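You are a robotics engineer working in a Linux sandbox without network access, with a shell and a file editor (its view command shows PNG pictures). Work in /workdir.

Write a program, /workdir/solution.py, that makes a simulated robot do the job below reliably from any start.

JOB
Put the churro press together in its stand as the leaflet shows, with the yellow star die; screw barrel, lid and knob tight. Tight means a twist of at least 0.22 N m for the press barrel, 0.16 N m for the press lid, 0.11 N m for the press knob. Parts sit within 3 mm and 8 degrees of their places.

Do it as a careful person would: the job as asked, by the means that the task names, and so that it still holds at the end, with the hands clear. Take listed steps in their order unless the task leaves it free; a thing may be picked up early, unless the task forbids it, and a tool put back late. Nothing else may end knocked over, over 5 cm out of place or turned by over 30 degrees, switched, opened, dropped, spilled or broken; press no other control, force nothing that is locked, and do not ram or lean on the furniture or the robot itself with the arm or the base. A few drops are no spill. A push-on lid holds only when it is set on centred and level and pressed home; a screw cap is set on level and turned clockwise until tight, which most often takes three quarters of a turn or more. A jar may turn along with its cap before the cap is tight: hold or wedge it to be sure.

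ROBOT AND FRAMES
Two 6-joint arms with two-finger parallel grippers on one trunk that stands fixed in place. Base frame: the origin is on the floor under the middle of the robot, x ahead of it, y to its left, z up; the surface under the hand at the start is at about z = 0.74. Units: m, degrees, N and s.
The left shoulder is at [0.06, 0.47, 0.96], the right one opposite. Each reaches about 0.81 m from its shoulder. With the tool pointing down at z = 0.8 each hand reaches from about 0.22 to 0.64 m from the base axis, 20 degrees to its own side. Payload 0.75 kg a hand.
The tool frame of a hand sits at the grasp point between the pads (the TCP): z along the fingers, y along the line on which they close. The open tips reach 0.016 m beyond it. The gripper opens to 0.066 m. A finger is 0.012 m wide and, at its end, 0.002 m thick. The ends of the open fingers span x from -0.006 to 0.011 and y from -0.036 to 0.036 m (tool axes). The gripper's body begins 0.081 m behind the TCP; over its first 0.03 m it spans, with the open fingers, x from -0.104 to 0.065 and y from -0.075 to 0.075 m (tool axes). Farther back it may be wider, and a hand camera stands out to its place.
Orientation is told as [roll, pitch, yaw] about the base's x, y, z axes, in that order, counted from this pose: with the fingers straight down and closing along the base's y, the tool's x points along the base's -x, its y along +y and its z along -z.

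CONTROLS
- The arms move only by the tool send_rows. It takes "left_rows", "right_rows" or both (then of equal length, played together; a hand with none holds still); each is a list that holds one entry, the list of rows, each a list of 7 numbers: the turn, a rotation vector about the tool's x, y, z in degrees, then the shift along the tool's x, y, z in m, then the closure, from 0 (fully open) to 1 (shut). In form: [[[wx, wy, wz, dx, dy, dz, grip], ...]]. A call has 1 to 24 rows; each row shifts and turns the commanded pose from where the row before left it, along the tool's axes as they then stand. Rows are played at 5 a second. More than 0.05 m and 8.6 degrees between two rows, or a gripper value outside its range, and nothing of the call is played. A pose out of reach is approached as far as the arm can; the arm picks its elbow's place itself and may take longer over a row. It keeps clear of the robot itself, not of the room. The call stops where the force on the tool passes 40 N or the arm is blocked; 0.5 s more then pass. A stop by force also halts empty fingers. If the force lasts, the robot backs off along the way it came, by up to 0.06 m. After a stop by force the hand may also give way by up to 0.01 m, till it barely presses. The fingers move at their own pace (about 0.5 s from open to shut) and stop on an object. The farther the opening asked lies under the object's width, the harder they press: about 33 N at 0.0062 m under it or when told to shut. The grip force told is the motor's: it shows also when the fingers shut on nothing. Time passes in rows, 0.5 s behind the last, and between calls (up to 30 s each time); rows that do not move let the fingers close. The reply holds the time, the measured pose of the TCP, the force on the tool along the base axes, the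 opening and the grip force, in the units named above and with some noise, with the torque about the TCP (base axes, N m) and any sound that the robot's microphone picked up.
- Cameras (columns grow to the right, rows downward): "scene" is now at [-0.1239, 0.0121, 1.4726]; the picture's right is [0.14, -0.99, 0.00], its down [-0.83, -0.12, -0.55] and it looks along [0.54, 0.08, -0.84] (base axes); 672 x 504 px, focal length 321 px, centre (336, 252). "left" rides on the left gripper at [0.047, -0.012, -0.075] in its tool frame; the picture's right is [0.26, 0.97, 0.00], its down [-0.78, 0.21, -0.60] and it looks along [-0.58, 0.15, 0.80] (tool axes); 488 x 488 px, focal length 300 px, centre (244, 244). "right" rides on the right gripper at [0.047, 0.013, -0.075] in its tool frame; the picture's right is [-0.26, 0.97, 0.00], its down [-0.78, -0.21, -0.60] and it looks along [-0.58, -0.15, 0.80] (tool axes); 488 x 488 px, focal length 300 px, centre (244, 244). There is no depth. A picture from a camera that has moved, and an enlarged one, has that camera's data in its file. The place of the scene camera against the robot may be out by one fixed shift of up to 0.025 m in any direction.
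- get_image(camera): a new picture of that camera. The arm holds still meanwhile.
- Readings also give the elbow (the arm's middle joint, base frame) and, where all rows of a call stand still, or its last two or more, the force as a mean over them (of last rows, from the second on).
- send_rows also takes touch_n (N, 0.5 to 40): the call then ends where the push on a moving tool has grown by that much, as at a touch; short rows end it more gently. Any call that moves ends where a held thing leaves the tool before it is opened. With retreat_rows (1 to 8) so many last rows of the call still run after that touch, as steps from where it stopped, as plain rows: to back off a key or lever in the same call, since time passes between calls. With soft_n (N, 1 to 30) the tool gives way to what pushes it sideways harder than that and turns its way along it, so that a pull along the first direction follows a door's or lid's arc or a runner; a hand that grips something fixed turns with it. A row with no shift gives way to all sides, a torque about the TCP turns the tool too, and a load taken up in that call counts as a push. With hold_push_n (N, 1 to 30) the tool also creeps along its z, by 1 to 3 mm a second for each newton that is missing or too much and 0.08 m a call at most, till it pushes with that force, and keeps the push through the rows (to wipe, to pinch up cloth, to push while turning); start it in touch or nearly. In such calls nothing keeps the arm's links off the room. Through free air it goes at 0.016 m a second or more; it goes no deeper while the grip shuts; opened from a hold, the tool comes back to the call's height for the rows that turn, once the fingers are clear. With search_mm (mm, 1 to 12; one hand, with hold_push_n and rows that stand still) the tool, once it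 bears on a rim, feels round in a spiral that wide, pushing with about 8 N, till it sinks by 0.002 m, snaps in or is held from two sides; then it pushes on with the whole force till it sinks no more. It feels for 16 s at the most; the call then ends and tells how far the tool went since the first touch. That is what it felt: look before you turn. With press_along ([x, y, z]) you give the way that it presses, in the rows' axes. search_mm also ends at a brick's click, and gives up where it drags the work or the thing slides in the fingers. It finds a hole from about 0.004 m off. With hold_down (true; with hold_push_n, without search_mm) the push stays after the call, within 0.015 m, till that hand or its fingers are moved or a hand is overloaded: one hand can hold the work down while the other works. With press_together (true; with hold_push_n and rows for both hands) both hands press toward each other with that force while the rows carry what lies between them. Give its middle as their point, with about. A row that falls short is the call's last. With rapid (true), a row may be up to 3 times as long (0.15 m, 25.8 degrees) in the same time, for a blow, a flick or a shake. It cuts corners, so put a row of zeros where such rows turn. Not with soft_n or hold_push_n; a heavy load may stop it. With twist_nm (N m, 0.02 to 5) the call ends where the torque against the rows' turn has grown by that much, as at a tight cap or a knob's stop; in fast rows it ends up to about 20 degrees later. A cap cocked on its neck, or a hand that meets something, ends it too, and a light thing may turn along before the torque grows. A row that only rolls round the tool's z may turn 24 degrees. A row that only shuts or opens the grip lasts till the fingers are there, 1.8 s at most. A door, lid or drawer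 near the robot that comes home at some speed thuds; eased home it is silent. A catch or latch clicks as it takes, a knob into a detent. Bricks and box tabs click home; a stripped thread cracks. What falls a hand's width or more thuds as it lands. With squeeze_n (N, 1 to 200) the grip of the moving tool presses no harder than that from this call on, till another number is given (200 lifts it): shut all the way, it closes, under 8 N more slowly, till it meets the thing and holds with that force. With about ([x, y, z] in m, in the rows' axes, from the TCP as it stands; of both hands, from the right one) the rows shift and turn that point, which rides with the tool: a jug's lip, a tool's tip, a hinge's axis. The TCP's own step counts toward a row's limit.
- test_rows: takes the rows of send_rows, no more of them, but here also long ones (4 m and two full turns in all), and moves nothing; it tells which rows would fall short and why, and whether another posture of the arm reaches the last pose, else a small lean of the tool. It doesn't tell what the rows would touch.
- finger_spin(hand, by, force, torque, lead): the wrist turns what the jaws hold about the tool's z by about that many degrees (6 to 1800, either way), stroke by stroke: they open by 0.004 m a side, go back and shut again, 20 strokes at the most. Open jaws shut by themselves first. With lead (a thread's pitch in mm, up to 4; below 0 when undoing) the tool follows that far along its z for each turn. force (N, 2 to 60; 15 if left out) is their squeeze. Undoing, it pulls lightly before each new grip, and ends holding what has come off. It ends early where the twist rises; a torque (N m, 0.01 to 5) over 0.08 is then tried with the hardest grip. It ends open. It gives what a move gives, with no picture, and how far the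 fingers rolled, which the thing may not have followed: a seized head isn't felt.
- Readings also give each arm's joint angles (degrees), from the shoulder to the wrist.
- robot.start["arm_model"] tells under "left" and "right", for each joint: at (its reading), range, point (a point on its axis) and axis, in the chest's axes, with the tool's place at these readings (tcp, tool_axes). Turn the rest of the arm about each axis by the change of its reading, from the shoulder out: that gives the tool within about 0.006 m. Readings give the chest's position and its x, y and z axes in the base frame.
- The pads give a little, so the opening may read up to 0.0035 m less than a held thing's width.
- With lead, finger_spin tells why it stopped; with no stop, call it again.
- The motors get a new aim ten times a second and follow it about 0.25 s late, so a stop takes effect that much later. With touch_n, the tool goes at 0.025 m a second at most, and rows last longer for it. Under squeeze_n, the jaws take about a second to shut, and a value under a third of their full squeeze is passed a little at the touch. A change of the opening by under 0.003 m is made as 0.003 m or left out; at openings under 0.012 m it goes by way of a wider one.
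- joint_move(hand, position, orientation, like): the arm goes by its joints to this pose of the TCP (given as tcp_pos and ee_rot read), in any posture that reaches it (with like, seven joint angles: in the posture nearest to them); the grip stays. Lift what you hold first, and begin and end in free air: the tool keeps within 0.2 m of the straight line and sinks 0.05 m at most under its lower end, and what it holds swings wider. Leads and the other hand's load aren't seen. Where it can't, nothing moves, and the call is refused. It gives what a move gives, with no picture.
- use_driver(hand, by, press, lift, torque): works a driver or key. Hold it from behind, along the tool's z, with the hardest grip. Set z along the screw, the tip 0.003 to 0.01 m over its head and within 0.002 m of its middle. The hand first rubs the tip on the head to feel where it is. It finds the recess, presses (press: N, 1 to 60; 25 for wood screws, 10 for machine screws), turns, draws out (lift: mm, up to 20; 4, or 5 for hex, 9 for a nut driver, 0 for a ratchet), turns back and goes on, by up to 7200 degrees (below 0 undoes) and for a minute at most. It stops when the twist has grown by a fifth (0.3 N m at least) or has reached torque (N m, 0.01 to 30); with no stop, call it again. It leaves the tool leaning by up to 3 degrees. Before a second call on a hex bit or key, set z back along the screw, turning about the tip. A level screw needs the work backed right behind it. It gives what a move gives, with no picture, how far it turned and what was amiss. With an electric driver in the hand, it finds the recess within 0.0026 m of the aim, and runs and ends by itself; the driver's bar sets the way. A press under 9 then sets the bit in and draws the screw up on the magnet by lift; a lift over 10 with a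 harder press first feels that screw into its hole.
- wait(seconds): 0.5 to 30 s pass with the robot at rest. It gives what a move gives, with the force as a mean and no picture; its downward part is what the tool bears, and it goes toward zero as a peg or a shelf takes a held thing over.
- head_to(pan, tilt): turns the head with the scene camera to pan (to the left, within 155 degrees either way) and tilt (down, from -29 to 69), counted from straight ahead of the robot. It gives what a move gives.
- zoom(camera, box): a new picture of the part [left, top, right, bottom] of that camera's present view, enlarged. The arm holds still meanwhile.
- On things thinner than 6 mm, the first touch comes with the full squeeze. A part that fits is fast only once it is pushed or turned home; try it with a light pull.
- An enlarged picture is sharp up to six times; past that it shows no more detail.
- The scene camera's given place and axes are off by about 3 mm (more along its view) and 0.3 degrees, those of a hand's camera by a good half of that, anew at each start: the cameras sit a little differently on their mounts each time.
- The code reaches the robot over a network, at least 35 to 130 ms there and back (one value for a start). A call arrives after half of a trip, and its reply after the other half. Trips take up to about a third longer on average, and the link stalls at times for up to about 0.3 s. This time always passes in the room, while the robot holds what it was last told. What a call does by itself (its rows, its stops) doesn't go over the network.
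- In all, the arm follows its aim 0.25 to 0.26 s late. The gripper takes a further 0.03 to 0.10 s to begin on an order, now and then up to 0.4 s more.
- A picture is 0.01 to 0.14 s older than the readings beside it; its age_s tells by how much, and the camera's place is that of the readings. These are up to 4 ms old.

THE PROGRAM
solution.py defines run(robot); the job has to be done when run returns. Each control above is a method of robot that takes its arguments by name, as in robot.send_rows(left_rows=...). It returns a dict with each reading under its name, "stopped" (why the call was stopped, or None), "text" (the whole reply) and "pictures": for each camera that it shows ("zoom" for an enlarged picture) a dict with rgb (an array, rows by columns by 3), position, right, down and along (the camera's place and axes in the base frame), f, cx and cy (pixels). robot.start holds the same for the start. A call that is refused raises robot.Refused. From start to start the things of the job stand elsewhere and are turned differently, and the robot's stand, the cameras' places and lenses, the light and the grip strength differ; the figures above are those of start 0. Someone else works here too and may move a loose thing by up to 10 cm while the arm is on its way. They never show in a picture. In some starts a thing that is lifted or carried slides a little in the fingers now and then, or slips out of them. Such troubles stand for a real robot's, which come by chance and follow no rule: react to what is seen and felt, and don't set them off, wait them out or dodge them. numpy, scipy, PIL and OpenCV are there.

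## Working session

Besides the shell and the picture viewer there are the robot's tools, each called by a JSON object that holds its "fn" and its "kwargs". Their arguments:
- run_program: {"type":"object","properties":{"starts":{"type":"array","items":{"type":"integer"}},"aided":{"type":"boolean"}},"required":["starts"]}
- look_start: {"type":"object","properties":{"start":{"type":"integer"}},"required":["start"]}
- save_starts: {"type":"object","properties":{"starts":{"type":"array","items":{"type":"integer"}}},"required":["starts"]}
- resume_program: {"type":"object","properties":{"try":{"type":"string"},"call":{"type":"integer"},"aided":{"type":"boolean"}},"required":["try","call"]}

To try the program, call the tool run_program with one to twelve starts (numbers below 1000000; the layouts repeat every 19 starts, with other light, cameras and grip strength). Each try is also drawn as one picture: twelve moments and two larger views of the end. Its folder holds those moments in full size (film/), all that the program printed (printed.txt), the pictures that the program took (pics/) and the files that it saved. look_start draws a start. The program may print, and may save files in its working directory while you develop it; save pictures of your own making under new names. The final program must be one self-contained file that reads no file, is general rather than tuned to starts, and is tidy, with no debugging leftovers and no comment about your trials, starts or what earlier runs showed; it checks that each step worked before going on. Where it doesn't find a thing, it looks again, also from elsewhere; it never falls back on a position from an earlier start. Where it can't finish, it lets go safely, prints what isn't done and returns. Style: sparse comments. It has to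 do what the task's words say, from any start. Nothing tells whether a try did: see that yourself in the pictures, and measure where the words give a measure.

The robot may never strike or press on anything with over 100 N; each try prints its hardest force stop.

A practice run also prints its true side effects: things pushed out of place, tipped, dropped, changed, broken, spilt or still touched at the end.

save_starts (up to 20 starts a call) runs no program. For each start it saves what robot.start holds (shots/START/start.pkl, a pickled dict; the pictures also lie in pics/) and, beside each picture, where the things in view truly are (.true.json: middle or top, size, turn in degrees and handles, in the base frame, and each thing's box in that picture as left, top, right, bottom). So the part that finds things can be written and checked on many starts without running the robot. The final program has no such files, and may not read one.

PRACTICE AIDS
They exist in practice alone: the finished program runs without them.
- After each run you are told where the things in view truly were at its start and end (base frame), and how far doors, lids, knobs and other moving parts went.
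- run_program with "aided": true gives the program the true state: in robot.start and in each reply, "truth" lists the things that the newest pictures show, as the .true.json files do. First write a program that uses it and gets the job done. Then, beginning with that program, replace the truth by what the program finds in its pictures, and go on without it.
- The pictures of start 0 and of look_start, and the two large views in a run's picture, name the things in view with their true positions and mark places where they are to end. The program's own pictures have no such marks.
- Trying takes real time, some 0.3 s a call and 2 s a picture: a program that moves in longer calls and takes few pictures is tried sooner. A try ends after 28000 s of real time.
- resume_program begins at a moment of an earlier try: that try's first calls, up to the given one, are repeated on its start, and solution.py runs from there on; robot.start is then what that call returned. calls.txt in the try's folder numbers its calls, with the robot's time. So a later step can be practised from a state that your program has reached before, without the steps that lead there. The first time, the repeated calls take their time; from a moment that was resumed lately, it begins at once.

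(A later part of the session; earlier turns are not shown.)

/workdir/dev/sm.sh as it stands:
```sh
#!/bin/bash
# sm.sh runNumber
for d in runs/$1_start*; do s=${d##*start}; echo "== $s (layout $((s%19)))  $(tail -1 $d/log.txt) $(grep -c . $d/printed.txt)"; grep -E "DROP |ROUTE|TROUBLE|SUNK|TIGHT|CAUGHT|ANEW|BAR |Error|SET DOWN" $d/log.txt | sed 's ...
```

{"fn": "run_program", "kwargs": {"starts": [133,135,136,137,139,140,141,142,143,144,146,148], "aided": true}}

```text
start 133: the program ran to its end; ended at 1987 s after 1337 calls; force stops 0; side effects: none; picture: runs/036_start133/film.png
truly, at the start (base frame, m): press stand middle [0.506, 0.087, 0.765], turned 68.0 degrees; nozzle ring middle [0.483, 0.27, 0.758], turned -90.0 degrees; star die middle [0.496, 0.436, 0.759], turned 73.0 degrees; sealing ring middle [0.483, 0.38, 0.756], turned -90.0 degrees; press piston middle [0.445, -0.316, 0.838], turned -177.0 degrees; handle bar middle [0.388, -0.11, 0.754], turned -90.0 degrees; press barrel middle [0.488, -0.065, 0.811], turned -90.0 degrees; press lid middle [0.483, -0.15, 0.757], turned -90.0 degrees; press knob middle [0.551, -0.167, 0.753], turned -34.0 degrees; flat die middle [0.393, 0.25, 0.758], turned -90.0 degrees; nozzle tray middle [0.438, 0.33, 0.749], turned -90.0 degrees; round die middle [0.393, 0.41, 0.758], turned -90.0 degrees; barrel tray middle [0.438, -0.15, 0.749], turned -90.0 degrees; churro press leaflet middle [0.732, 0.056, 0.873], turned -95.0 degrees
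truly, at the end (base frame, m): press stand middle [0.304, 0.116, 0.765], turned 69.0 degrees; nozzle ring middle [0.304, 0.116, 0.792], turned -174.0 degrees; handle bar middle [0.303, 0.116, 0.97], turned 69.0 degrees; press barrel middle [0.304, 0.116, 0.861], turned 70.0 degrees; press lid middle [0.304, 0.116, 0.929], turned 48.0 degrees; press knob middle [0.304, 0.117, 0.991], turned -114.0 degrees; round die middle [0.393, 0.41, 0.758], turned -90.0 degrees; nozzle tray middle [0.438, 0.33, 0.749], turned -90.0 degrees; flat die middle [0.393, 0.25, 0.758], turned -90.0 degrees
Trying again: the right arm was stopped.
Trying again: the right arm was stopped.
The press is assembled.

start 135: the program ran to its end; ended at 1731 s after 1249 calls; force stops 0; side effects: none; picture: runs/036_start135/film.png
truly, at the start (base frame, m): press stand middle [0.484, -0.013, 0.765], turned -95.0 degrees; nozzle ring middle [0.475, 0.132, 0.758], turned 82.0 degrees; star die middle [0.311, 0.27, 0.749], turned 45.0 degrees; sealing ring middle [0.483, 0.28, 0.756], turned -90.0 degrees; press piston middle [0.529, -0.418, 0.838], turned 57.0 degrees; handle bar middle [0.388, -0.21, 0.754], turned -90.0 degrees; press barrel middle [0.445, -0.16, 0.811], turned -32.0 degrees; press lid middle [0.421, -0.437, 0.751], turned 103.0 degrees; press knob middle [0.327, -0.32, 0.753], turned 85.0 degrees; barrel tray middle [0.438, -0.25, 0.749], turned -90.0 degrees; flat die middle [0.393, 0.15, 0.758], turned -90.0 degrees; nozzle tray middle [0.438, 0.23, 0.749], turned -90.0 degrees; round die middle [0.393, 0.31, 0.758], turned -90.0 degrees
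truly, at the end (base frame, m): press stand middle [0.29, -0.04, 0.765], turned -95.0 degrees; nozzle ring middle [0.29, -0.04, 0.792], turned 83.0 degrees; star die middle [0.291, -0.041, 0.783], turned -16.0 degrees; press piston middle [0.291, -0.041, 0.89], turned 16.0 degrees; handle bar middle [0.29, -0.04, 0.97], turned -92.0 degrees; press barrel middle [0.29, -0.04, 0.861], turned 117.0 degrees; press lid middle [0.29, -0.04, 0.929], turned -60.0 degrees; press knob middle [0.291, -0.041, 0.991], turned 32.0 degrees; round die middle [0.393, 0.31, 0.758], turned -90.0 degrees; barrel tray middle [0.445, -0.248, 0.749], turned -89.0 degrees; nozzle tray middle [0.438, 0.23, 0.749], turned -90.0 degrees
Trying again: the left arm was stopped.
Trying again: the right arm was stopped.
Trying again: something is in the way of the right hand.
Trying again: something is in the way of the right hand.
Trying again: the piston is not where it was.
The press is assembled.

start 136: the program ran to its end; ended at 973 s after 692 calls; force stops 0; side effects: none; picture: runs/036_start136/film.png
truly, at the start (base frame, m): press stand middle [0.329, -0.011, 0.765], turned -3.0 degrees; nozzle ring middle [0.452, 0.164, 0.758], turned 47.0 degrees; star die middle [0.343, 0.23, 0.758], turned -90.0 degrees; sealing ring middle [0.433, 0.28, 0.756], turned -90.0 degrees; press piston middle [0.424, -0.428, 0.838], turned -12.0 degrees; handle bar middle [0.338, -0.21, 0.754], turned -90.0 degrees; press barrel middle [0.444, -0.146, 0.811], turned -69.0 degrees; press lid middle [0.292, -0.417, 0.751], turned 98.0 degrees; press knob middle [0.479, -0.425, 0.753], turned -166.0 degrees; barrel tray middle [0.388, -0.25, 0.749], turned -90.0 degrees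; flat die middle [0.343, 0.15, 0.758], turned -90.0 degrees; nozzle tray middle [0.388, 0.23, 0.749], turned -90.0 degrees; round die middle [0.343, 0.31, 0.758], turned -90.0 degrees; churro press leaflet middle [0.687, -0.044, 0.873], turned -93.0 degrees
truly, at the end (base frame, m): press stand middle [0.284, -0.051, 0.765], turned -4.0 degrees; nozzle ring middle [0.377, -0.177, 0.772], turned 174.0 degrees; star die middle [0.377, -0.177, 0.773], turned 177.0 degrees; press piston middle [0.398, -0.033, 0.756], turned 128.0 degrees; handle bar middle [0.325, -0.207, 0.754], turned -89.0 degrees; press barrel middle [0.371, -0.246, 0.77], turned -6.0 degrees; press lid middle [0.292, -0.417, 0.751], turned 98.0 degrees; press knob middle [0.479, -0.425, 0.753], turned -166.0 degrees; round die middle [0.342, 0.31, 0.758], turned -90.0 degrees; barrel tray middle [0.388, -0.255, 0.749], turned -89.0 degrees; nozzle tray middle [0.386, 0.231, 0.749], turned -90.0 degrees
Trying again: the left arm was stopped.
Trying again: the left arm was stopped.
Trying again: the piston does not sit right.
Trying again: the barrel is not where it was.
Trying again: the press has come out of its stand.
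Trying again: the press has come out of its stand.
Trying again: the press has come out of its stand.
Trying again: the press has come out of its stand.
Trying again: the press has come out of its stand.
Stopped: the press has come out of its stand. Not done: fit the piston, fit the lid, fit the bar, fit the knob, square the bar.

start 137: the program ran to its end; ended at 1781 s after 1288 calls; force stops 0; side effects: none; picture: runs/036_start137/film.png
truly, at the start (base frame, m): press stand middle [0.377, 0.08, 0.765], turned -173.0 degrees; nozzle ring middle [0.503, 0.302, 0.758], turned 176.0 degrees; star die middle [0.31, 0.349, 0.749], turned 72.0 degrees; sealing ring middle [0.483, 0.38, 0.756], turned -90.0 degrees; press piston middle [0.52, -0.327, 0.838], turned 138.0 degrees; handle bar middle [0.383, -0.084, 0.754], turned 107.0 degrees; press barrel middle [0.491, -0.061, 0.811], turned -90.0 degrees; press lid middle [0.487, -0.146, 0.757], turned -90.0 degrees; press knob middle [0.347, -0.331, 0.753], turned 36.0 degrees; flat die middle [0.393, 0.25, 0.758], turned -90.0 degrees; barrel tray middle [0.442, -0.146, 0.749], turned -90.0 degrees; nozzle tray middle [0.438, 0.33, 0.749], turned -90.0 degrees; round die middle [0.393, 0.41, 0.758], turned -90.0 degrees; churro press leaflet middle [0.731, -0.008, 0.873], turned -105.0 degrees
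truly, at the end (base frame, m): press stand middle [0.302, 0.116, 0.765], turned -168.0 degrees; nozzle ring middle [0.302, 0.116, 0.792], turned 129.0 degrees; press piston middle [0.303, 0.116, 0.89], turned -76.0 degrees; handle bar middle [0.304, 0.116, 0.97], turned 11.0 degrees; press barrel middle [0.302, 0.116, 0.861], turned 89.0 degrees; press lid middle [0.302, 0.116, 0.929], turned 111.0 degrees; press knob middle [0.303, 0.116, 0.991], turned 9.0 degrees; round die middle [0.393, 0.412, 0.758], turned -90.0 degrees; nozzle tray middle [0.439, 0.332, 0.749], turned -90.0 degrees; flat die middle [0.394, 0.252, 0.758], turned -90.0 degrees
Trying again: the stand is not where it was.
Trying again: the left arm was stopped.
Trying again: the right arm was stopped.
The press is assembled.

start 139: the program ran to its end; ended at 1811 s after 1298 calls; force stops 0; side effects: none; picture: runs/036_start139/film.png
truly, at the start (base frame, m): press stand middle [0.519, 0.055, 0.765], turned 96.0 degrees; nozzle ring middle [0.475, 0.249, 0.758], turned 8.0 degrees; star die middle [0.325, 0.312, 0.75], turned 151.0 degrees; sealing ring middle [0.483, 0.33, 0.756], turned -90.0 degrees; press piston middle [0.505, -0.371, 0.838], turned -98.0 degrees; handle bar middle [0.388, -0.152, 0.754], turned -93.0 degrees; press barrel middle [0.491, -0.113, 0.811], turned -93.0 degrees; press lid middle [0.467, -0.216, 0.757], turned -22.0 degrees; press knob middle [0.427, -0.382, 0.753], turned -90.0 degrees; barrel tray middle [0.436, -0.195, 0.749], turned -93.0 degrees; flat die middle [0.393, 0.2, 0.758], turned -90.0 degrees; nozzle tray middle [0.438, 0.28, 0.749], turned -90.0 degrees
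truly, at the end (base frame, m): press stand middle [0.283, 0.073, 0.765], turned 98.0 degrees; nozzle ring middle [0.283, 0.074, 0.792], turned -23.0 degrees; star die middle [0.284, 0.074, 0.783], turned -171.0 degrees; handle bar middle [0.284, 0.073, 0.97], turned 99.0 degrees; press barrel middle [0.283, 0.074, 0.861], turned 11.0 degrees; press lid middle [0.283, 0.074, 0.929], turned -85.0 degrees; press knob middle [0.283, 0.074, 0.991], turned -160.0 degrees; round die middle [0.393, 0.362, 0.758], turned -90.0 degrees; nozzle tray middle [0.437, 0.282, 0.749], turned -91.0 degrees; flat die middle [0.392, 0.202, 0.758], turned -90.0 degrees
Trying again: the right arm was stopped.
Trying again: the right arm was stopped.
The press is assembled.

start 140: the program ran to its end; ended at 2133 s after 1433 calls; force stops 0; side effects: none; picture: runs/036_start140/film.png
truly, at the start (base frame, m): press stand middle [0.294, 0.042, 0.765], turned -76.0 degrees; nozzle ring middle [0.383, 0.22, 0.758], turned -90.0 degrees; star die middle [0.254, 0.284, 0.755], turned -82.0 degrees; sealing ring middle [0.383, 0.33, 0.756], turned -90.0 degrees; press piston middle [0.217, -0.378, 0.838], turned -133.0 degrees; handle bar middle [0.288, -0.16, 0.754], turned -90.0 degrees; press barrel middle [0.402, -0.172, 0.768], turned 79.0 degrees; press lid middle [0.424, -0.384, 0.751], turned 105.0 degrees; press knob middle [0.227, -0.297, 0.753], turned -85.0 degrees; flat die middle [0.293, 0.2, 0.758], turned -90.0 degrees; barrel tray middle [0.338, -0.2, 0.749], turned -90.0 degrees; nozzle tray middle [0.338, 0.28, 0.749], turned -90.0 degrees; churro press leaflet middle [0.637, 0.028, 0.873], turned -92.0 degrees; round die middle [0.293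, 0.36, 0.758], turned -90.0 degrees
truly, at the end (base frame, m): press stand middle [0.286, 0.064, 0.765], turned -76.0 degrees; nozzle ring middle [0.286, 0.064, 0.792], turned -78.0 degrees; star die middle [0.286, 0.065, 0.783], turned -94.0 degrees; sealing ring middle [0.286, 0.063, 0.794], turned -141.0 degrees; handle bar middle [0.285, 0.064, 0.97], turned 104.0 degrees; press barrel middle [0.286, 0.064, 0.861], turned -41.0 degrees; press lid middle [0.286, 0.064, 0.929], turned -115.0 degrees; press knob middle [0.286, 0.063, 0.991], turned -162.0 degrees; round die middle [0.293, 0.36, 0.758], turned -90.0 degrees; nozzle tray middle [0.338, 0.28, 0.749], turned -90.0 degrees; yellow t-shirt middle [0.591, 0.518, 0.777], its own corners (two of the hem, then the upper outer ends) [[0.588, 0.522, 0.769], [0.597, 0.513, 0.746], [0.613, 0.587, 0.746], [0.602, 0.438, 0.766]], the middle of its top edge [0.653, 0.522, 0.75], 21% lying open; flat die middle [0.293, 0.2, 0.758], turned -90.0 degrees; white wash basket middle [0.598, 0.525, 0.78], turned 0.0 degrees; barrel tray middle [0.338, -0.2, 0.749], turned -90.0 degrees
truly, parts that move: front door knob turns from 0 (shut) to 55 (open) degrees: -0 at the start, -0 to -0 on the way, -0 at the end; front door latch bolt slides from 0 (shut) to 13 (open) mm: -0 at the start, -0 to -0 on the way, -0 at the end
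Trying again: the left arm was stopped.
Trying again: the piston is not where it was.
Trying again: the right arm was stopped.
Trying again: the right arm was stopped.
The press is assembled.

start 141: the program ran to its end; ended at 2265 s after 1680 calls; force stops 0; side effects: none; picture: runs/036_start141/film.png
truly, at the start (base frame, m): press stand middle [0.535, 0.04, 0.765], turned 75.0 degrees; nozzle ring middle [0.487, 0.246, 0.758], turned -166.0 degrees; star die middle [0.366, 0.279, 0.756], turned 28.0 degrees; sealing ring middle [0.483, 0.33, 0.756], turned -90.0 degrees; press piston middle [0.41, -0.347, 0.838], turned 90.0 degrees; handle bar middle [0.388, -0.16, 0.754], turned -90.0 degrees; press barrel middle [0.454, -0.103, 0.811], turned 20.0 degrees; press lid middle [0.514, -0.366, 0.751], turned -124.0 degrees; press knob middle [0.304, -0.247, 0.753], turned 160.0 degrees; flat die middle [0.393, 0.2, 0.758], turned -90.0 degrees; barrel tray middle [0.438, -0.2, 0.749], turned -90.0 degrees; nozzle tray middle [0.438, 0.28, 0.749], turned -90.0 degrees; round die middle [0.393, 0.36, 0.758], turned -90.0 degrees
truly, at the end (base frame, m): press stand middle [0.281, 0.082, 0.765], turned 77.0 degrees; nozzle ring middle [0.281, 0.083, 0.792], turned 136.0 degrees; star die middle [0.282, 0.083, 0.783], turned -48.0 degrees; handle bar middle [0.281, 0.082, 0.97], turned 78.0 degrees; press barrel middle [0.281, 0.083, 0.861], turned 176.0 degrees; press lid middle [0.281, 0.083, 0.929], turned -109.0 degrees; press knob middle [0.281, 0.082, 0.991], turned 1.0 degrees; round die middle [0.395, 0.373, 0.758], turned -92.0 degrees; nozzle tray middle [0.437, 0.292, 0.749], turned -92.0 degrees; flat die middle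 [0.39, 0.213, 0.758], turned -92.0 degrees
Trying again: the right arm was stopped.
Trying again: the right arm was stopped.
Trying again: the knob does not go into its place.
Trying again: the knob is not where it was.
The press is assembled.

start 142: the program ran to its end; ended at 604 s after 412 calls; force stops 0; side effects: none; picture: runs/036_start142/film.png
truly, at the start (base frame, m): press stand middle [0.411, 0.098, 0.765], turned 86.0 degrees; nozzle ring middle [0.472, 0.307, 0.758], turned -13.0 degrees; star die middle [0.372, 0.345, 0.756], turned 134.0 degrees; sealing ring middle [0.483, 0.38, 0.756], turned -90.0 degrees; press piston middle [0.363, -0.307, 0.838], turned 71.0 degrees; handle bar middle [0.386, -0.118, 0.754], turned -87.0 degrees; press barrel middle [0.453, -0.061, 0.768], turned -114.0 degrees; press lid middle [0.476, -0.17, 0.757], turned -132.0 degrees; press knob middle [0.445, -0.292, 0.753], turned 40.0 degrees; flat die middle [0.393, 0.25, 0.758], turned -90.0 degrees; barrel tray middle [0.438, -0.15, 0.749], turned -90.0 degrees; nozzle tray middle [0.438, 0.33, 0.749], turned -90.0 degrees; round die middle [0.393, 0.41, 0.758], turned -90.0 degrees
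truly, at the end (base frame, m): press stand middle [0.323, 0.133, 0.765], turned 88.0 degrees; nozzle ring middle [0.322, 0.134, 0.792], turned -92.0 degrees; star die middle [0.325, 0.139, 0.792], turned 152.0 degrees; sealing ring middle [0.483, 0.381, 0.756], turned -91.0 degrees; press piston middle [0.363, -0.307, 0.838], turned 71.0 degrees; handle bar middle [0.386, -0.118, 0.754], turned -87.0 degrees; press barrel middle [0.453, -0.061, 0.768], turned -114.0 degrees; press lid middle [0.476, -0.17, 0.757], turned -132.0 degrees; press knob middle [0.445, -0.292, 0.753], turned 40.0 degrees; round die middle [0.394, 0.412, 0.758], turned -91.0 degrees; nozzle tray middle [0.438, 0.332, 0.749], turned -91.0 degrees; flat die middle [0.392, 0.252, 0.758], turned -90.0 degrees
Trying again: the left arm was stopped.
Trying again: the left arm was stopped.
Trying again: the fingers missed the die.
Trying again: the fingers missed the die.
Trying again: the fingers missed the die.
Trying again: the fingers missed the die.
Trying again: the fingers missed the die.
Trying again: the fingers missed the die.
Stopped: the fingers missed the die. Not done: fit the die, fit the seal, fit the barrel, fit the piston, fit the lid, fit the bar, fit the knob, square the bar.

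start 143: the program ran to its end; ended at 1540 s after 1041 calls; force stops 0; side effects: none; picture: runs/036_start143/film.png
truly, at the start (base frame, m): press stand middle [0.341, 0.147, 0.765], turned -69.0 degrees; nozzle ring middle [0.383, 0.32, 0.758], turned -90.0 degrees; star die middle [0.293, 0.38, 0.758], turned -90.0 degrees; sealing ring middle [0.383, 0.43, 0.756], turned -90.0 degrees; press piston middle [0.208, -0.12, 0.838], turned -11.0 degrees; handle bar middle [0.226, 0.018, 0.748], turned -89.0 degrees; press barrel middle [0.317, -0.01, 0.768], turned 172.0 degrees; press lid middle [0.383, -0.1, 0.757], turned -90.0 degrees; press knob middle [0.42, -0.216, 0.759], turned 155.0 degrees; flat die middle [0.293, 0.3, 0.758], turned -90.0 degrees; barrel tray middle [0.338, -0.1, 0.749], turned -90.0 degrees; nozzle tray middle [0.338, 0.38, 0.749], turned -90.0 degrees; churro press leaflet middle [0.638, 0.14, 0.873], turned -90.0 degrees; round die middle [0.293, 0.46, 0.758], turned -90.0 degrees
truly, at the end (base frame, m): press stand middle [0.341, 0.147, 0.765], turned -69.0 degrees; nozzle ring middle [0.353, 0.129, 0.817], turned -150.0 degrees; star die middle [0.348, 0.136, 0.82], turned -153.0 degrees; sealing ring middle [0.353, 0.127, 0.816], turned -147.0 degrees; press piston middle [0.452, -0.016, 0.767], turned 40.0 degrees; handle bar middle [0.503, -0.165, 0.748], turned -119.0 degrees; press barrel middle [0.39, 0.075, 0.797], turned 29.0 degrees; press lid middle [0.427, 0.021, 0.778], turned -109.0 degrees; press knob middle [0.292, 0.269, 0.753], turned -33.0 degrees; yellow t-shirt middle [0.591, 0.618, 0.777], its own corners (two of the hem, then the upper outer ends) [[0.588, 0.622, 0.769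], [0.597, 0.613, 0.746], [0.613, 0.687, 0.746], [0.602, 0.538, 0.766]], the middle of its top edge [0.653, 0.622, 0.75], 21% lying open
Trying again: the right arm was stopped.
Trying again: the left arm was stopped.
Trying again: the right arm was stopped.
Trying again: the knob has slipped.
Trying again: the left arm was stopped.
Trying again: something is in the way of the right hand.
Trying again: the piston is not where it was.
Trying again: the press has come out of its stand.
Trying again: the press has come out of its stand.
Stopped: the press has come out of its stand. Not done: fit the knob, square the bar.

start 144: the program ran to its end; ended at 2925 s after 1901 calls; force stops 0; side effects: none; picture: runs/036_start144/film.png
truly, at the start (base frame, m): press stand middle [0.577, 0.028, 0.765], turned 80.0 degrees; nozzle ring middle [0.533, 0.22, 0.758], turned -90.0 degrees; star die middle [0.375, 0.299, 0.75], turned 126.0 degrees; sealing ring middle [0.533, 0.33, 0.756], turned -90.0 degrees; press piston middle [0.581, -0.374, 0.838], turned 49.0 degrees; handle bar middle [0.438, -0.16, 0.754], turned -90.0 degrees; press barrel middle [0.56, -0.107, 0.811], turned -117.0 degrees; press lid middle [0.51, -0.233, 0.757], turned 108.0 degrees; press knob middle [0.362, -0.275, 0.753], turned -176.0 degrees; flat die middle [0.443, 0.2, 0.758], turned -90.0 degrees; barrel tray middle [0.488, -0.2, 0.749], turned -90.0 degrees; nozzle tray middle [0.488, 0.28, 0.749], turned -90.0 degrees; round die middle [0.443, 0.36, 0.758], turned -90.0 degrees
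truly, at the end (base frame, m): press stand middle [0.295, 0.096, 0.764], turned 85.0 degrees; nozzle ring middle [0.294, 0.096, 0.79], turned -155.0 degrees; star die middle [0.294, 0.097, 0.781], turned 63.0 degrees; sealing ring middle [0.293, 0.097, 0.792], turned -84.0 degrees; press piston middle [0.289, 0.097, 0.888], turned 29.0 degrees; handle bar middle [0.435, -0.18, 0.754], turned -89.0 degrees; press barrel middle [0.291, 0.096, 0.859], turned 2.0 degrees; press lid middle [0.288, 0.096, 0.927], turned -147.0 degrees; press knob middle [0.362, -0.275, 0.753], turned -176.0 degrees; round die middle [0.445, 0.364, 0.758], turned -91.0 degrees; nozzle tray middle [0.489, 0.284, 0.749], turned -91.0 degrees; flat die middle [0.442, 0.204, 0.758], turned -91.0 degrees
Trying again: the piston is nowhere to be seen.
Trying again: the piston is nowhere to be seen.
Trying again: the piston is nowhere to be seen.
Trying again: the piston is nowhere to be seen.
Trying again: the piston is nowhere to be seen.
Trying again: the left arm was stopped.
Trying again: the piston does not sit right.
Trying again: the piston does not sit right.
Trying again: no arm can bring the bar.
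Trying again: the right arm was stopped.
Trying again: the bar sits badly in the hand.
Trying again: the bar sits badly in the hand.
Trying again: the bar sits badly in the hand.
Trying again: the bar sits badly in the hand.
Trying again: the bar sits badly in the hand.
Stopped: the bar sits badly in the hand. Not done: fit the bar, fit the knob, square the bar.

start 146: the program ran to its end; ended at 1671 s after 1176 calls; force stops 0; side effects: churro lid is still touched; churro bar is still touched; picture: runs/036_start146/film.png
truly, at the start (base frame, m): press stand middle [0.481, 0.143, 0.765], turned 177.0 degrees; nozzle ring middle [0.454, 0.318, 0.758], turned 14.0 degrees; star die middle [0.259, 0.412, 0.749], turned -107.0 degrees; sealing ring middle [0.433, 0.43, 0.756], turned -90.0 degrees; press piston middle [0.321, -0.193, 0.844], turned 56.0 degrees; handle bar middle [0.341, -0.07, 0.754], turned -90.0 degrees; press barrel middle [0.443, -0.051, 0.811], turned -90.0 degrees; press lid middle [0.401, -0.176, 0.757], turned 103.0 degrees; press knob middle [0.256, -0.174, 0.753], turned -53.0 degrees; barrel tray middle [0.393, -0.136, 0.749], turned -90.0 degrees; flat die middle [0.343, 0.3, 0.758], turned -90.0 degrees; nozzle tray middle [0.388, 0.38, 0.749], turned -90.0 degrees; churro press leaflet middle [0.682, 0.106, 0.873], turned -87.0 degrees; round die middle [0.343, 0.46, 0.758], turned -90.0 degrees
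truly, at the end (base frame, m): press stand middle [0.371, 0.173, 0.765], turned 177.0 degrees; nozzle ring middle [0.296, 0.004, 0.767], turned -124.0 degrees; handle bar middle [0.159, 0.039, 0.877], turned -145.0 degrees; press barrel middle [0.244, 0.017, 0.81], turned 103.0 degrees; press lid middle [0.192, 0.03, 0.852], turned -110.0 degrees; press knob middle [0.139, 0.043, 0.894], turned 71.0 degrees; round die middle [0.343, 0.46, 0.758], turned -90.0 degrees; nozzle tray middle [0.388, 0.38, 0.749], turned -90.0 degrees; flat die middle [0.343, 0.3, 0.758], turned -90.0 degrees
Trying again: the ring is not where it was.
Trying again: the right arm was stopped.
Trying again: the left arm was stopped.
Trying again: the knob is not where it was.
Trying again: the piston is not where it was.
Trying again: the left arm was stopped.
Trying again: the knob is nowhere to be seen.
Trying again: the press has come out of its stand.
Trying again: the press has come out of its stand.
Trying again: the press has come out of its stand.
Stopped: the press has come out of its stand. Not done: fit the knob, square the bar.

start 148: the program ran to its end; ended at 1171 s after 668 calls; force stops 0; side effects: none; picture: runs/036_start148/film.png
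truly, at the start (base frame, m): press stand middle [0.504, 0.001, 0.765], turned -81.0 degrees; nozzle ring middle [0.494, 0.212, 0.758], turned 95.0 degrees; star die middle [0.385, 0.23, 0.758], turned -90.0 degrees; sealing ring middle [0.475, 0.279, 0.756], turned -90.0 degrees; press piston middle [0.51, -0.424, 0.838], turned 179.0 degrees; handle bar middle [0.388, -0.21, 0.754], turned -90.0 degrees; press barrel middle [0.469, -0.174, 0.768], turned -148.0 degrees; press lid middle [0.371, -0.432, 0.751], turned -16.0 degrees; press knob middle [0.278, -0.313, 0.753], turned 152.0 degrees; flat die middle [0.384, 0.15, 0.758], turned -90.0 degrees; barrel tray middle [0.438, -0.25, 0.749], turned -90.0 degrees; nozzle tray middle [0.43, 0.229, 0.749], turned -90.0 degrees; round die middle [0.385, 0.31, 0.758], turned -90.0 degrees; churro press leaflet middle [0.733, -0.07, 0.873], turned -98.0 degrees
truly, at the end (base frame, m): press stand middle [0.281, -0.066, 0.765], turned -80.0 degrees; nozzle ring middle [0.281, -0.066, 0.792], turned 37.0 degrees; press piston middle [0.524, -0.08, 0.751], turned -71.0 degrees; handle bar middle [0.388, -0.215, 0.754], turned -89.0 degrees; press barrel middle [0.281, -0.066, 0.861], turned 90.0 degrees; press lid middle [0.371, -0.432, 0.751], turned -16.0 degrees; press knob middle [0.278, -0.313, 0.753], turned 152.0 degrees; round die middle [0.386, 0.311, 0.758], turned -90.0 degrees; barrel tray middle [0.439, -0.254, 0.749], turned -89.0 degrees; nozzle tray middle [0.431, 0.231, 0.749], turned -90.0 degrees
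Trying again: the right arm was stopped.
Trying again: no arm can bring the piston.
Trying again: no arm can bring the piston.
Trying again: no arm can bring the piston.
Trying again: no arm can bring the piston.
Trying again: no arm can bring the piston.
Trying again: no arm can bring the piston.
Stopped: no arm can bring the piston. Not done: fit the piston, fit the lid, fit the bar, fit the knob, square the bar.
```

```bash
cd /workdir; dev/sm.sh 036 | cut -c1-1300; ls runs/036_start136/pics | wc -l
```

```text
== 133 (layout 0)  1337  1987 END cpu 216 3
164 ring -0.1;220 die 0.6;268 seal 1.5;315 relay;359 barrel 0.2;449 TIGHT barrel;475 DROP piston 0.46;478 !! the right arm was stopped @follow>play;527 relay;601 piston -3.1;647 relay;713 lid -0.4;812 TIGHT lid;877 bar -2.5;910 DROP knob 0.64;913 !! the right arm was stopped @follow>play;976 relay;1020 relay;1072 knob -0.3;1076 CAUGHT True;1275 TIGHT knob;1286 BAR askew -46.0;1309 BAR askew 13.8;1330 BAR askew 0.1;
== 135 (layout 2)  1249  1731 END cpu 215 6
186 ring 0.3;240 die 0.6;264 DROP seal 0.92;267 !! the left arm was stopped @follow>play;318 seal 1.8;369 barrel 0.1;466 TIGHT barrel;494 DROP piston 0.99;497 !! the right arm was stopped @follow>play;524 !! something is in the way of the right hand @take_hold>seize;550 !! something is in the way of the right hand @take_hold>seize;610 relay;681 piston -2.9;756 lid 0.2;852 TIGHT lid;883 !! the piston is not where it was @ mount:1876 > insert:1708;900 relay;958 bar -3.5;1012 knob -0.0;1016 CAUGHT True;1236 TIGHT knob;1247 BAR askew 2.8;
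== 136 (layout 3)   692   973 END cpu 163 10
154 ring 0.4;182 DROP die 0.47;185 !! the left arm was stopped @follow>play;241 die 3.5;269 die 1.1;294 DROP seal 0.86;297 !! the left arm was stopped @follow>play;343 seal 1.7;395 barrel -0.5;489 TIGHT barrel;567 piston 1.9;573 !! the piston does not sit right @ mount:1882 > inspect:1778;606 !! the barrel is not where it was @ mount:1876 > insert:1708;629 relay;645 !! the press has come out of its stand @ mount:1873;654 !! the press has come out of its stand @ mount:1873;663 !! the press has come out of its stand @ mount:1873;672 !! the press has come out of its stand @ mount:1873;681 !! the press has come out of its stand @ mount:1873;690 !! the press has come out of its stand @ mount:1873;
== 137 (layout 4)  1288  1781 END cpu 225 4
36 !! the stand is not where it was @ prepare:1541 > calibrate:1302;154 ring -0.3;203 die 0.3;230 DROP seal 0.51;233 !! the left arm was stopped @follow>play;283 seal 0.7;329 relay;375 barrel -0.6;466 TIGHT barrel;545 piston -3.4;592 relay;662 lid -0.2;766 TIGHT lid;791 DROP bar 0.68;794 !! the right arm was stopped @follow>play;863 relay;920 bar -3.1;969 relay;1022 knob -0.5;1026 CAUGHT True;1224 TIGHT knob;1235 BAR askew -48.4;1259 BAR askew 13.5;1281 BAR askew -0.5;
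== 139 (layout 6)  1298  1810 END cpu 244 3
188 ring 0.1;241 die 0.3;287 seal 1.0;320 DROP barrel 0.27;323 !! the right arm was stopped @follow>play;357 relay;399 relay;444 barrel 0.1;536 TIGHT barrel;563 DROP piston 0.21;566 !! the right arm was stopped @follow>play;648 piston -3.0;696 relay;762 lid -0.1;874 TIGHT lid;931 bar -0.4;976 relay;1029 knob -0.4;1033 CAUGHT True;1233 TIGHT knob;1244 BAR askew -71.6;1267 BAR askew 10.4;1291 BAR askew 0.9;
== 140 (layout 7)  1433  2133 END cpu 237 5
143 ring -0.1;199 die 0.8;245 seal 1.0;291 relay;332 !! the left arm was stopped @line_up>play;386 relay;432 barrel 0.0;539 TIGHT barrel;552 !! the piston is not where it was @pick>hover;594 piston 135.4;648 piston -3.2;676 DROP lid 0.34;679 !! the right arm was stopped @follow>play;724 relay;763 relay;834 lid -0.3;927 TIGHT lid;954 DROP bar 0.66;957 !! the right arm was stopped @follow>play;1021 bar -0.0;1068 relay;1076 ROUTE relaxed 0.6 0.4;1091 ROUTE relaxed 0.3 0;1108 relay;1161 knob -0.1;1165 CAUGHT True;1370 TIGHT knob;1381 BAR askew -57.0;1403 BAR askew 12.5;1426 BAR askew 0.5;
== 141 (layout 8)  1680  2265 END cpu 240 5
184 ring -0.2;232 die 0.3;278 seal 1.1;323 relay;369 barrel -0.0;470 TIGHT barrel;550 piston -3.8;582 DROP lid 0.15;585 !! the right arm was stopped @follow>play;631 relay;700 lid -0.1;820 TIGHT lid;878 bar 2.8;913 bar -2.2;943 DROP knob 0.30;946 !! the right arm was stopped @follow>play;1001 relay;1052 knob -2.9;1056 CAUGHT False;1081 knob -2.7;1085 CAUGHT False;1111 knob -2.7;1115 CAUGHT False;1141 knob -3.9;1145 CAUGHT False;1170 knob -2.6;1174 CAUGHT False;1199 knob -2.9;1203 CAUGHT False;1228 knob -3.3;1232 CAUGHT False;1234 !! the knob does not go into its place @ mount:1876 > insert:1719;1251 relay;1268 !! the knob is not where it was @pick>hover;1314 relay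;1359 relay;1413 knob -0.4;1417 CAUGHT True;1613 TIGHT knob;1624 BAR askew -42.3;1651 BAR askew 14.0;1673 BAR askew 0.3;
== 142 (layout 9)   412   604 END cpu 113 9
122 DROP ring 0.70;125 !! the left arm was stopped @follow>play;183 ring -0.2;212 DROP die 0.97;215 !! the left arm was stopped @follow>play;250 !! the fingers missed the die @take_hold>seize;276 !! the fingers missed the die @take_hold>seize;302 !! the fingers missed the die @take_hold>seize;328 !! the fingers missed the die @take_hold>seize;354 !! the fingers missed the die @take_hold>seize;380 !! the fingers missed the die @take_hold>seize;406 !! the fingers missed the die @take_hold>seize;
== 143 (layout 10)  1041  1540 END cpu 309 10
112 ring 0.2;163 die 0.4;207 seal 0.2;238 DROP barrel 0.58;241 !! the right arm was stopped @follow>play;267 !! the left arm was stopped @follow>play;315 relay;356 relay;402 barrel -0.0;492 TIGHT barrel;566 piston -3.6;611 relay;677 lid -0.2;768 TIGHT lid;779 ROUTE relaxed 0.6 0;824 bar -3.1;854 DROP knob 0.71;854 ROUTE relaxed 0.6 0;857 !! the right arm was stopped @follow>play;890 !! the knob has slipped @pick>still_held;893 !! the left arm was stopped @follow>play;898 ROUTE relaxed 0.6 0.4;916 !! something is in the way of the right hand @take_hold>seize;959 relay;968 ROUTE relaxed 0.6 0.4;989 !! the piston is not where it was @ mount:1876 > insert:1708;989 ROUTE relaxed 0.6 0.4;1007 relay;1021 !! the press has come out of its stand @ mount:1873;1030 !! the press has come out of its stand @ mount:1873;1039 !! the press has come out of its stand @ mount:1873;
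== 144 (layout 11)  1901  2925 END cpu 712 16
206 !! the piston is nowhere to be seen @locate>hunt;274 !! the piston is nowhere to be seen @locate>hunt;344 !! the piston is nowhere to be seen @locate>hunt;413 !! the piston is nowhere to be seen @locate>hunt;481 !! the piston is nowhere to be seen @locate>hunt;595 DROP ring 0.40;598 !! the left arm was stopped @follow>play;663 ring -0.4;752 die -0.2;799 seal 0.3;853 relay;898 barrel -0.1;990 TIGHT barrel;1071 piston -4.1;1077 !! the piston does not sit right @ mount:1882 > inspect:1778;1089 !! the piston does not sit right @ mount:1882 > inspect:1778;1146 relay;1215 lid -0.2;1307 TIGHT lid;1317 !! no arm can bring the bar @fetch>plan;1340 DROP bar 0.23;1343 !! the right arm was stopped @follow>play;1412 bar -5.0;1416 !! the bar sits badly in the hand @ mount:1876 > insert:1701;1437 relay;1491 bar -2.9;1495 !! the bar sits badly in the hand @ mount:1876 > insert:1701;1515 relay;1559 bar 24.7;1592 bar -4.3;1596 !! the bar sits badly in the hand @ mount:1876 > insert:1701;1615 relay;1666 bar 23.1;1696 bar -4.0;1699 !! the bar sits badly in the hand @ mount:1876 > insert:1701;1719 relay;1779 bar -4.8;1783 !! the bar sits badly in the hand @ mount:1876 > insert:1701;1799 relay;1843 bar 24.7;1876 bar -4.5;1880 !! the bar sits badly in the hand @ mount:1876 > insert:1701;1899 relay;
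== 146 (layout 13)  1176  1671 END cpu 265 11
110 !! the ring is not where it was @pick>hover;166 ring 0.1;224 die 0.5;274 seal 0.6;303 DROP barrel 0.51;306 !! the right arm was stopped @follow>play;354 relay;398 barrel -0.3;493 TIGHT barrel;567 piston -3.2;611 relay;667 lid 27.8;709 lid -0.3;800 TIGHT lid;827 DROP bar 0.44;830 !! the left arm was stopped @follow>play;896 bar -3.2;916 !! the knob is not where it was @pick>hover;957 relay;1003 knob -0.2;1007 CAUGHT False;1014 !! the piston is not where it was @ mount:1876 > insert:1708;1016 !! the left arm was stopped @follow>play;1093 !! the knob is nowhere to be seen @locate>hunt;1146 !! the press has come out of its stand @ mount:1873;1156 !! the press has come out of its stand @ mount:1873;1165 !! the press has come out of its stand @ mount:1873;1174 !! the press has come out of its stand @ mount:1873;
== 148 (layout 15)   668  1171 END cpu 324 8
191 ring 0.4;241 die 0.9;287 seal 1.6;335 relay;384 barrel -0.0;480 TIGHT barrel;506 DROP piston 0.78;509 !! the right arm was stopped @follow>play;523 !! no arm can bring the piston @fetch>plan;533 !! no arm can bring the piston @fetch>plan;561 !! no arm can bring the piston @fetch>plan;577 !! no arm can bring the piston @fetch>plan;593 !! no arm can bring the piston @fetch>plan;609 !! no arm can bring the piston @fetch>plan;666 !! no arm can bring the piston @fetch>plan;
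422
```

```bash
cd /workdir && ls && wc -l src/* && ls runs | tail -20 && cat dev/sm.sh dev/lg.sh
```

```text
dev
pics
runs
shots
solution.py
src
start0
v
  127 src/a_geom.py
   78 src/b_kin.py
  170 src/c_shapes.py
  134 src/d_vision.py
  157 src/dd_find.py
  197 src/e_world.py
  258 src/f_arm.py
  201 src/g_eyes.py
  187 src/i_plan.py
  442 src/j_job.py
 1951 total
031_start126
031_start128
031_start129
031_start130
032_start126
033_start126
034_start129
035_start128
036_start133
036_start135
036_start136
036_start137
036_start139
036_start140
036_start141
036_start142
036_start143
036_start144
036_start146
036_start148
#!/bin/bash
# sm.sh runNumber
for d in runs/$1_start*; do s=${d##*start}; echo "== $s (layout $((s%19)))  $(tail -1 $d/log.txt) $(grep -c . $d/printed.txt)"; grep -E "DROP |ROUTE|TROUBLE|SUNK|TIGHT|CAUGHT|ANEW|BAR |Error|SET DOWN" $d/log.txt | sed 's/  */ /g; s/ @ .*> \([a-z_]*\):[0-9]* > \([a-z_]*\):[0-9]*$/ @\1>\2/; s/^ *\([0-9]*\) [0-9]* /\1 /; s/SUNK \([a-z]*\) left \([-0-9.]*\).*/\1 \2/; s/SET DOWN \([a-z]*\).*/relay/; s/ idle.*//; s/\(CAUGHT [A-Za-z]*\).*/\1/; s/\(askew [-0-9.]*\).*/\1/; s/TROUBLE/!!/' | cut -c1-90 | tr '\n' ';'; echo; done
#!/bin/bash
# lg.sh run from to
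awk -v a=$2 -v b=$3 '$1>=a && $1<=b' runs/$1/log.txt | sed 's/  */ /g; s/ @ .*> \([a-z_]*:[0-9]* > [a-z_]*\):[0-9]*$/ @ \1/; s/score //; s/share /sh /; s/lean/L/; s/yaw/Y/; s/^ \([0-9]*\) [0-9]*/\1/' | cut -c1-${4:-150}
```

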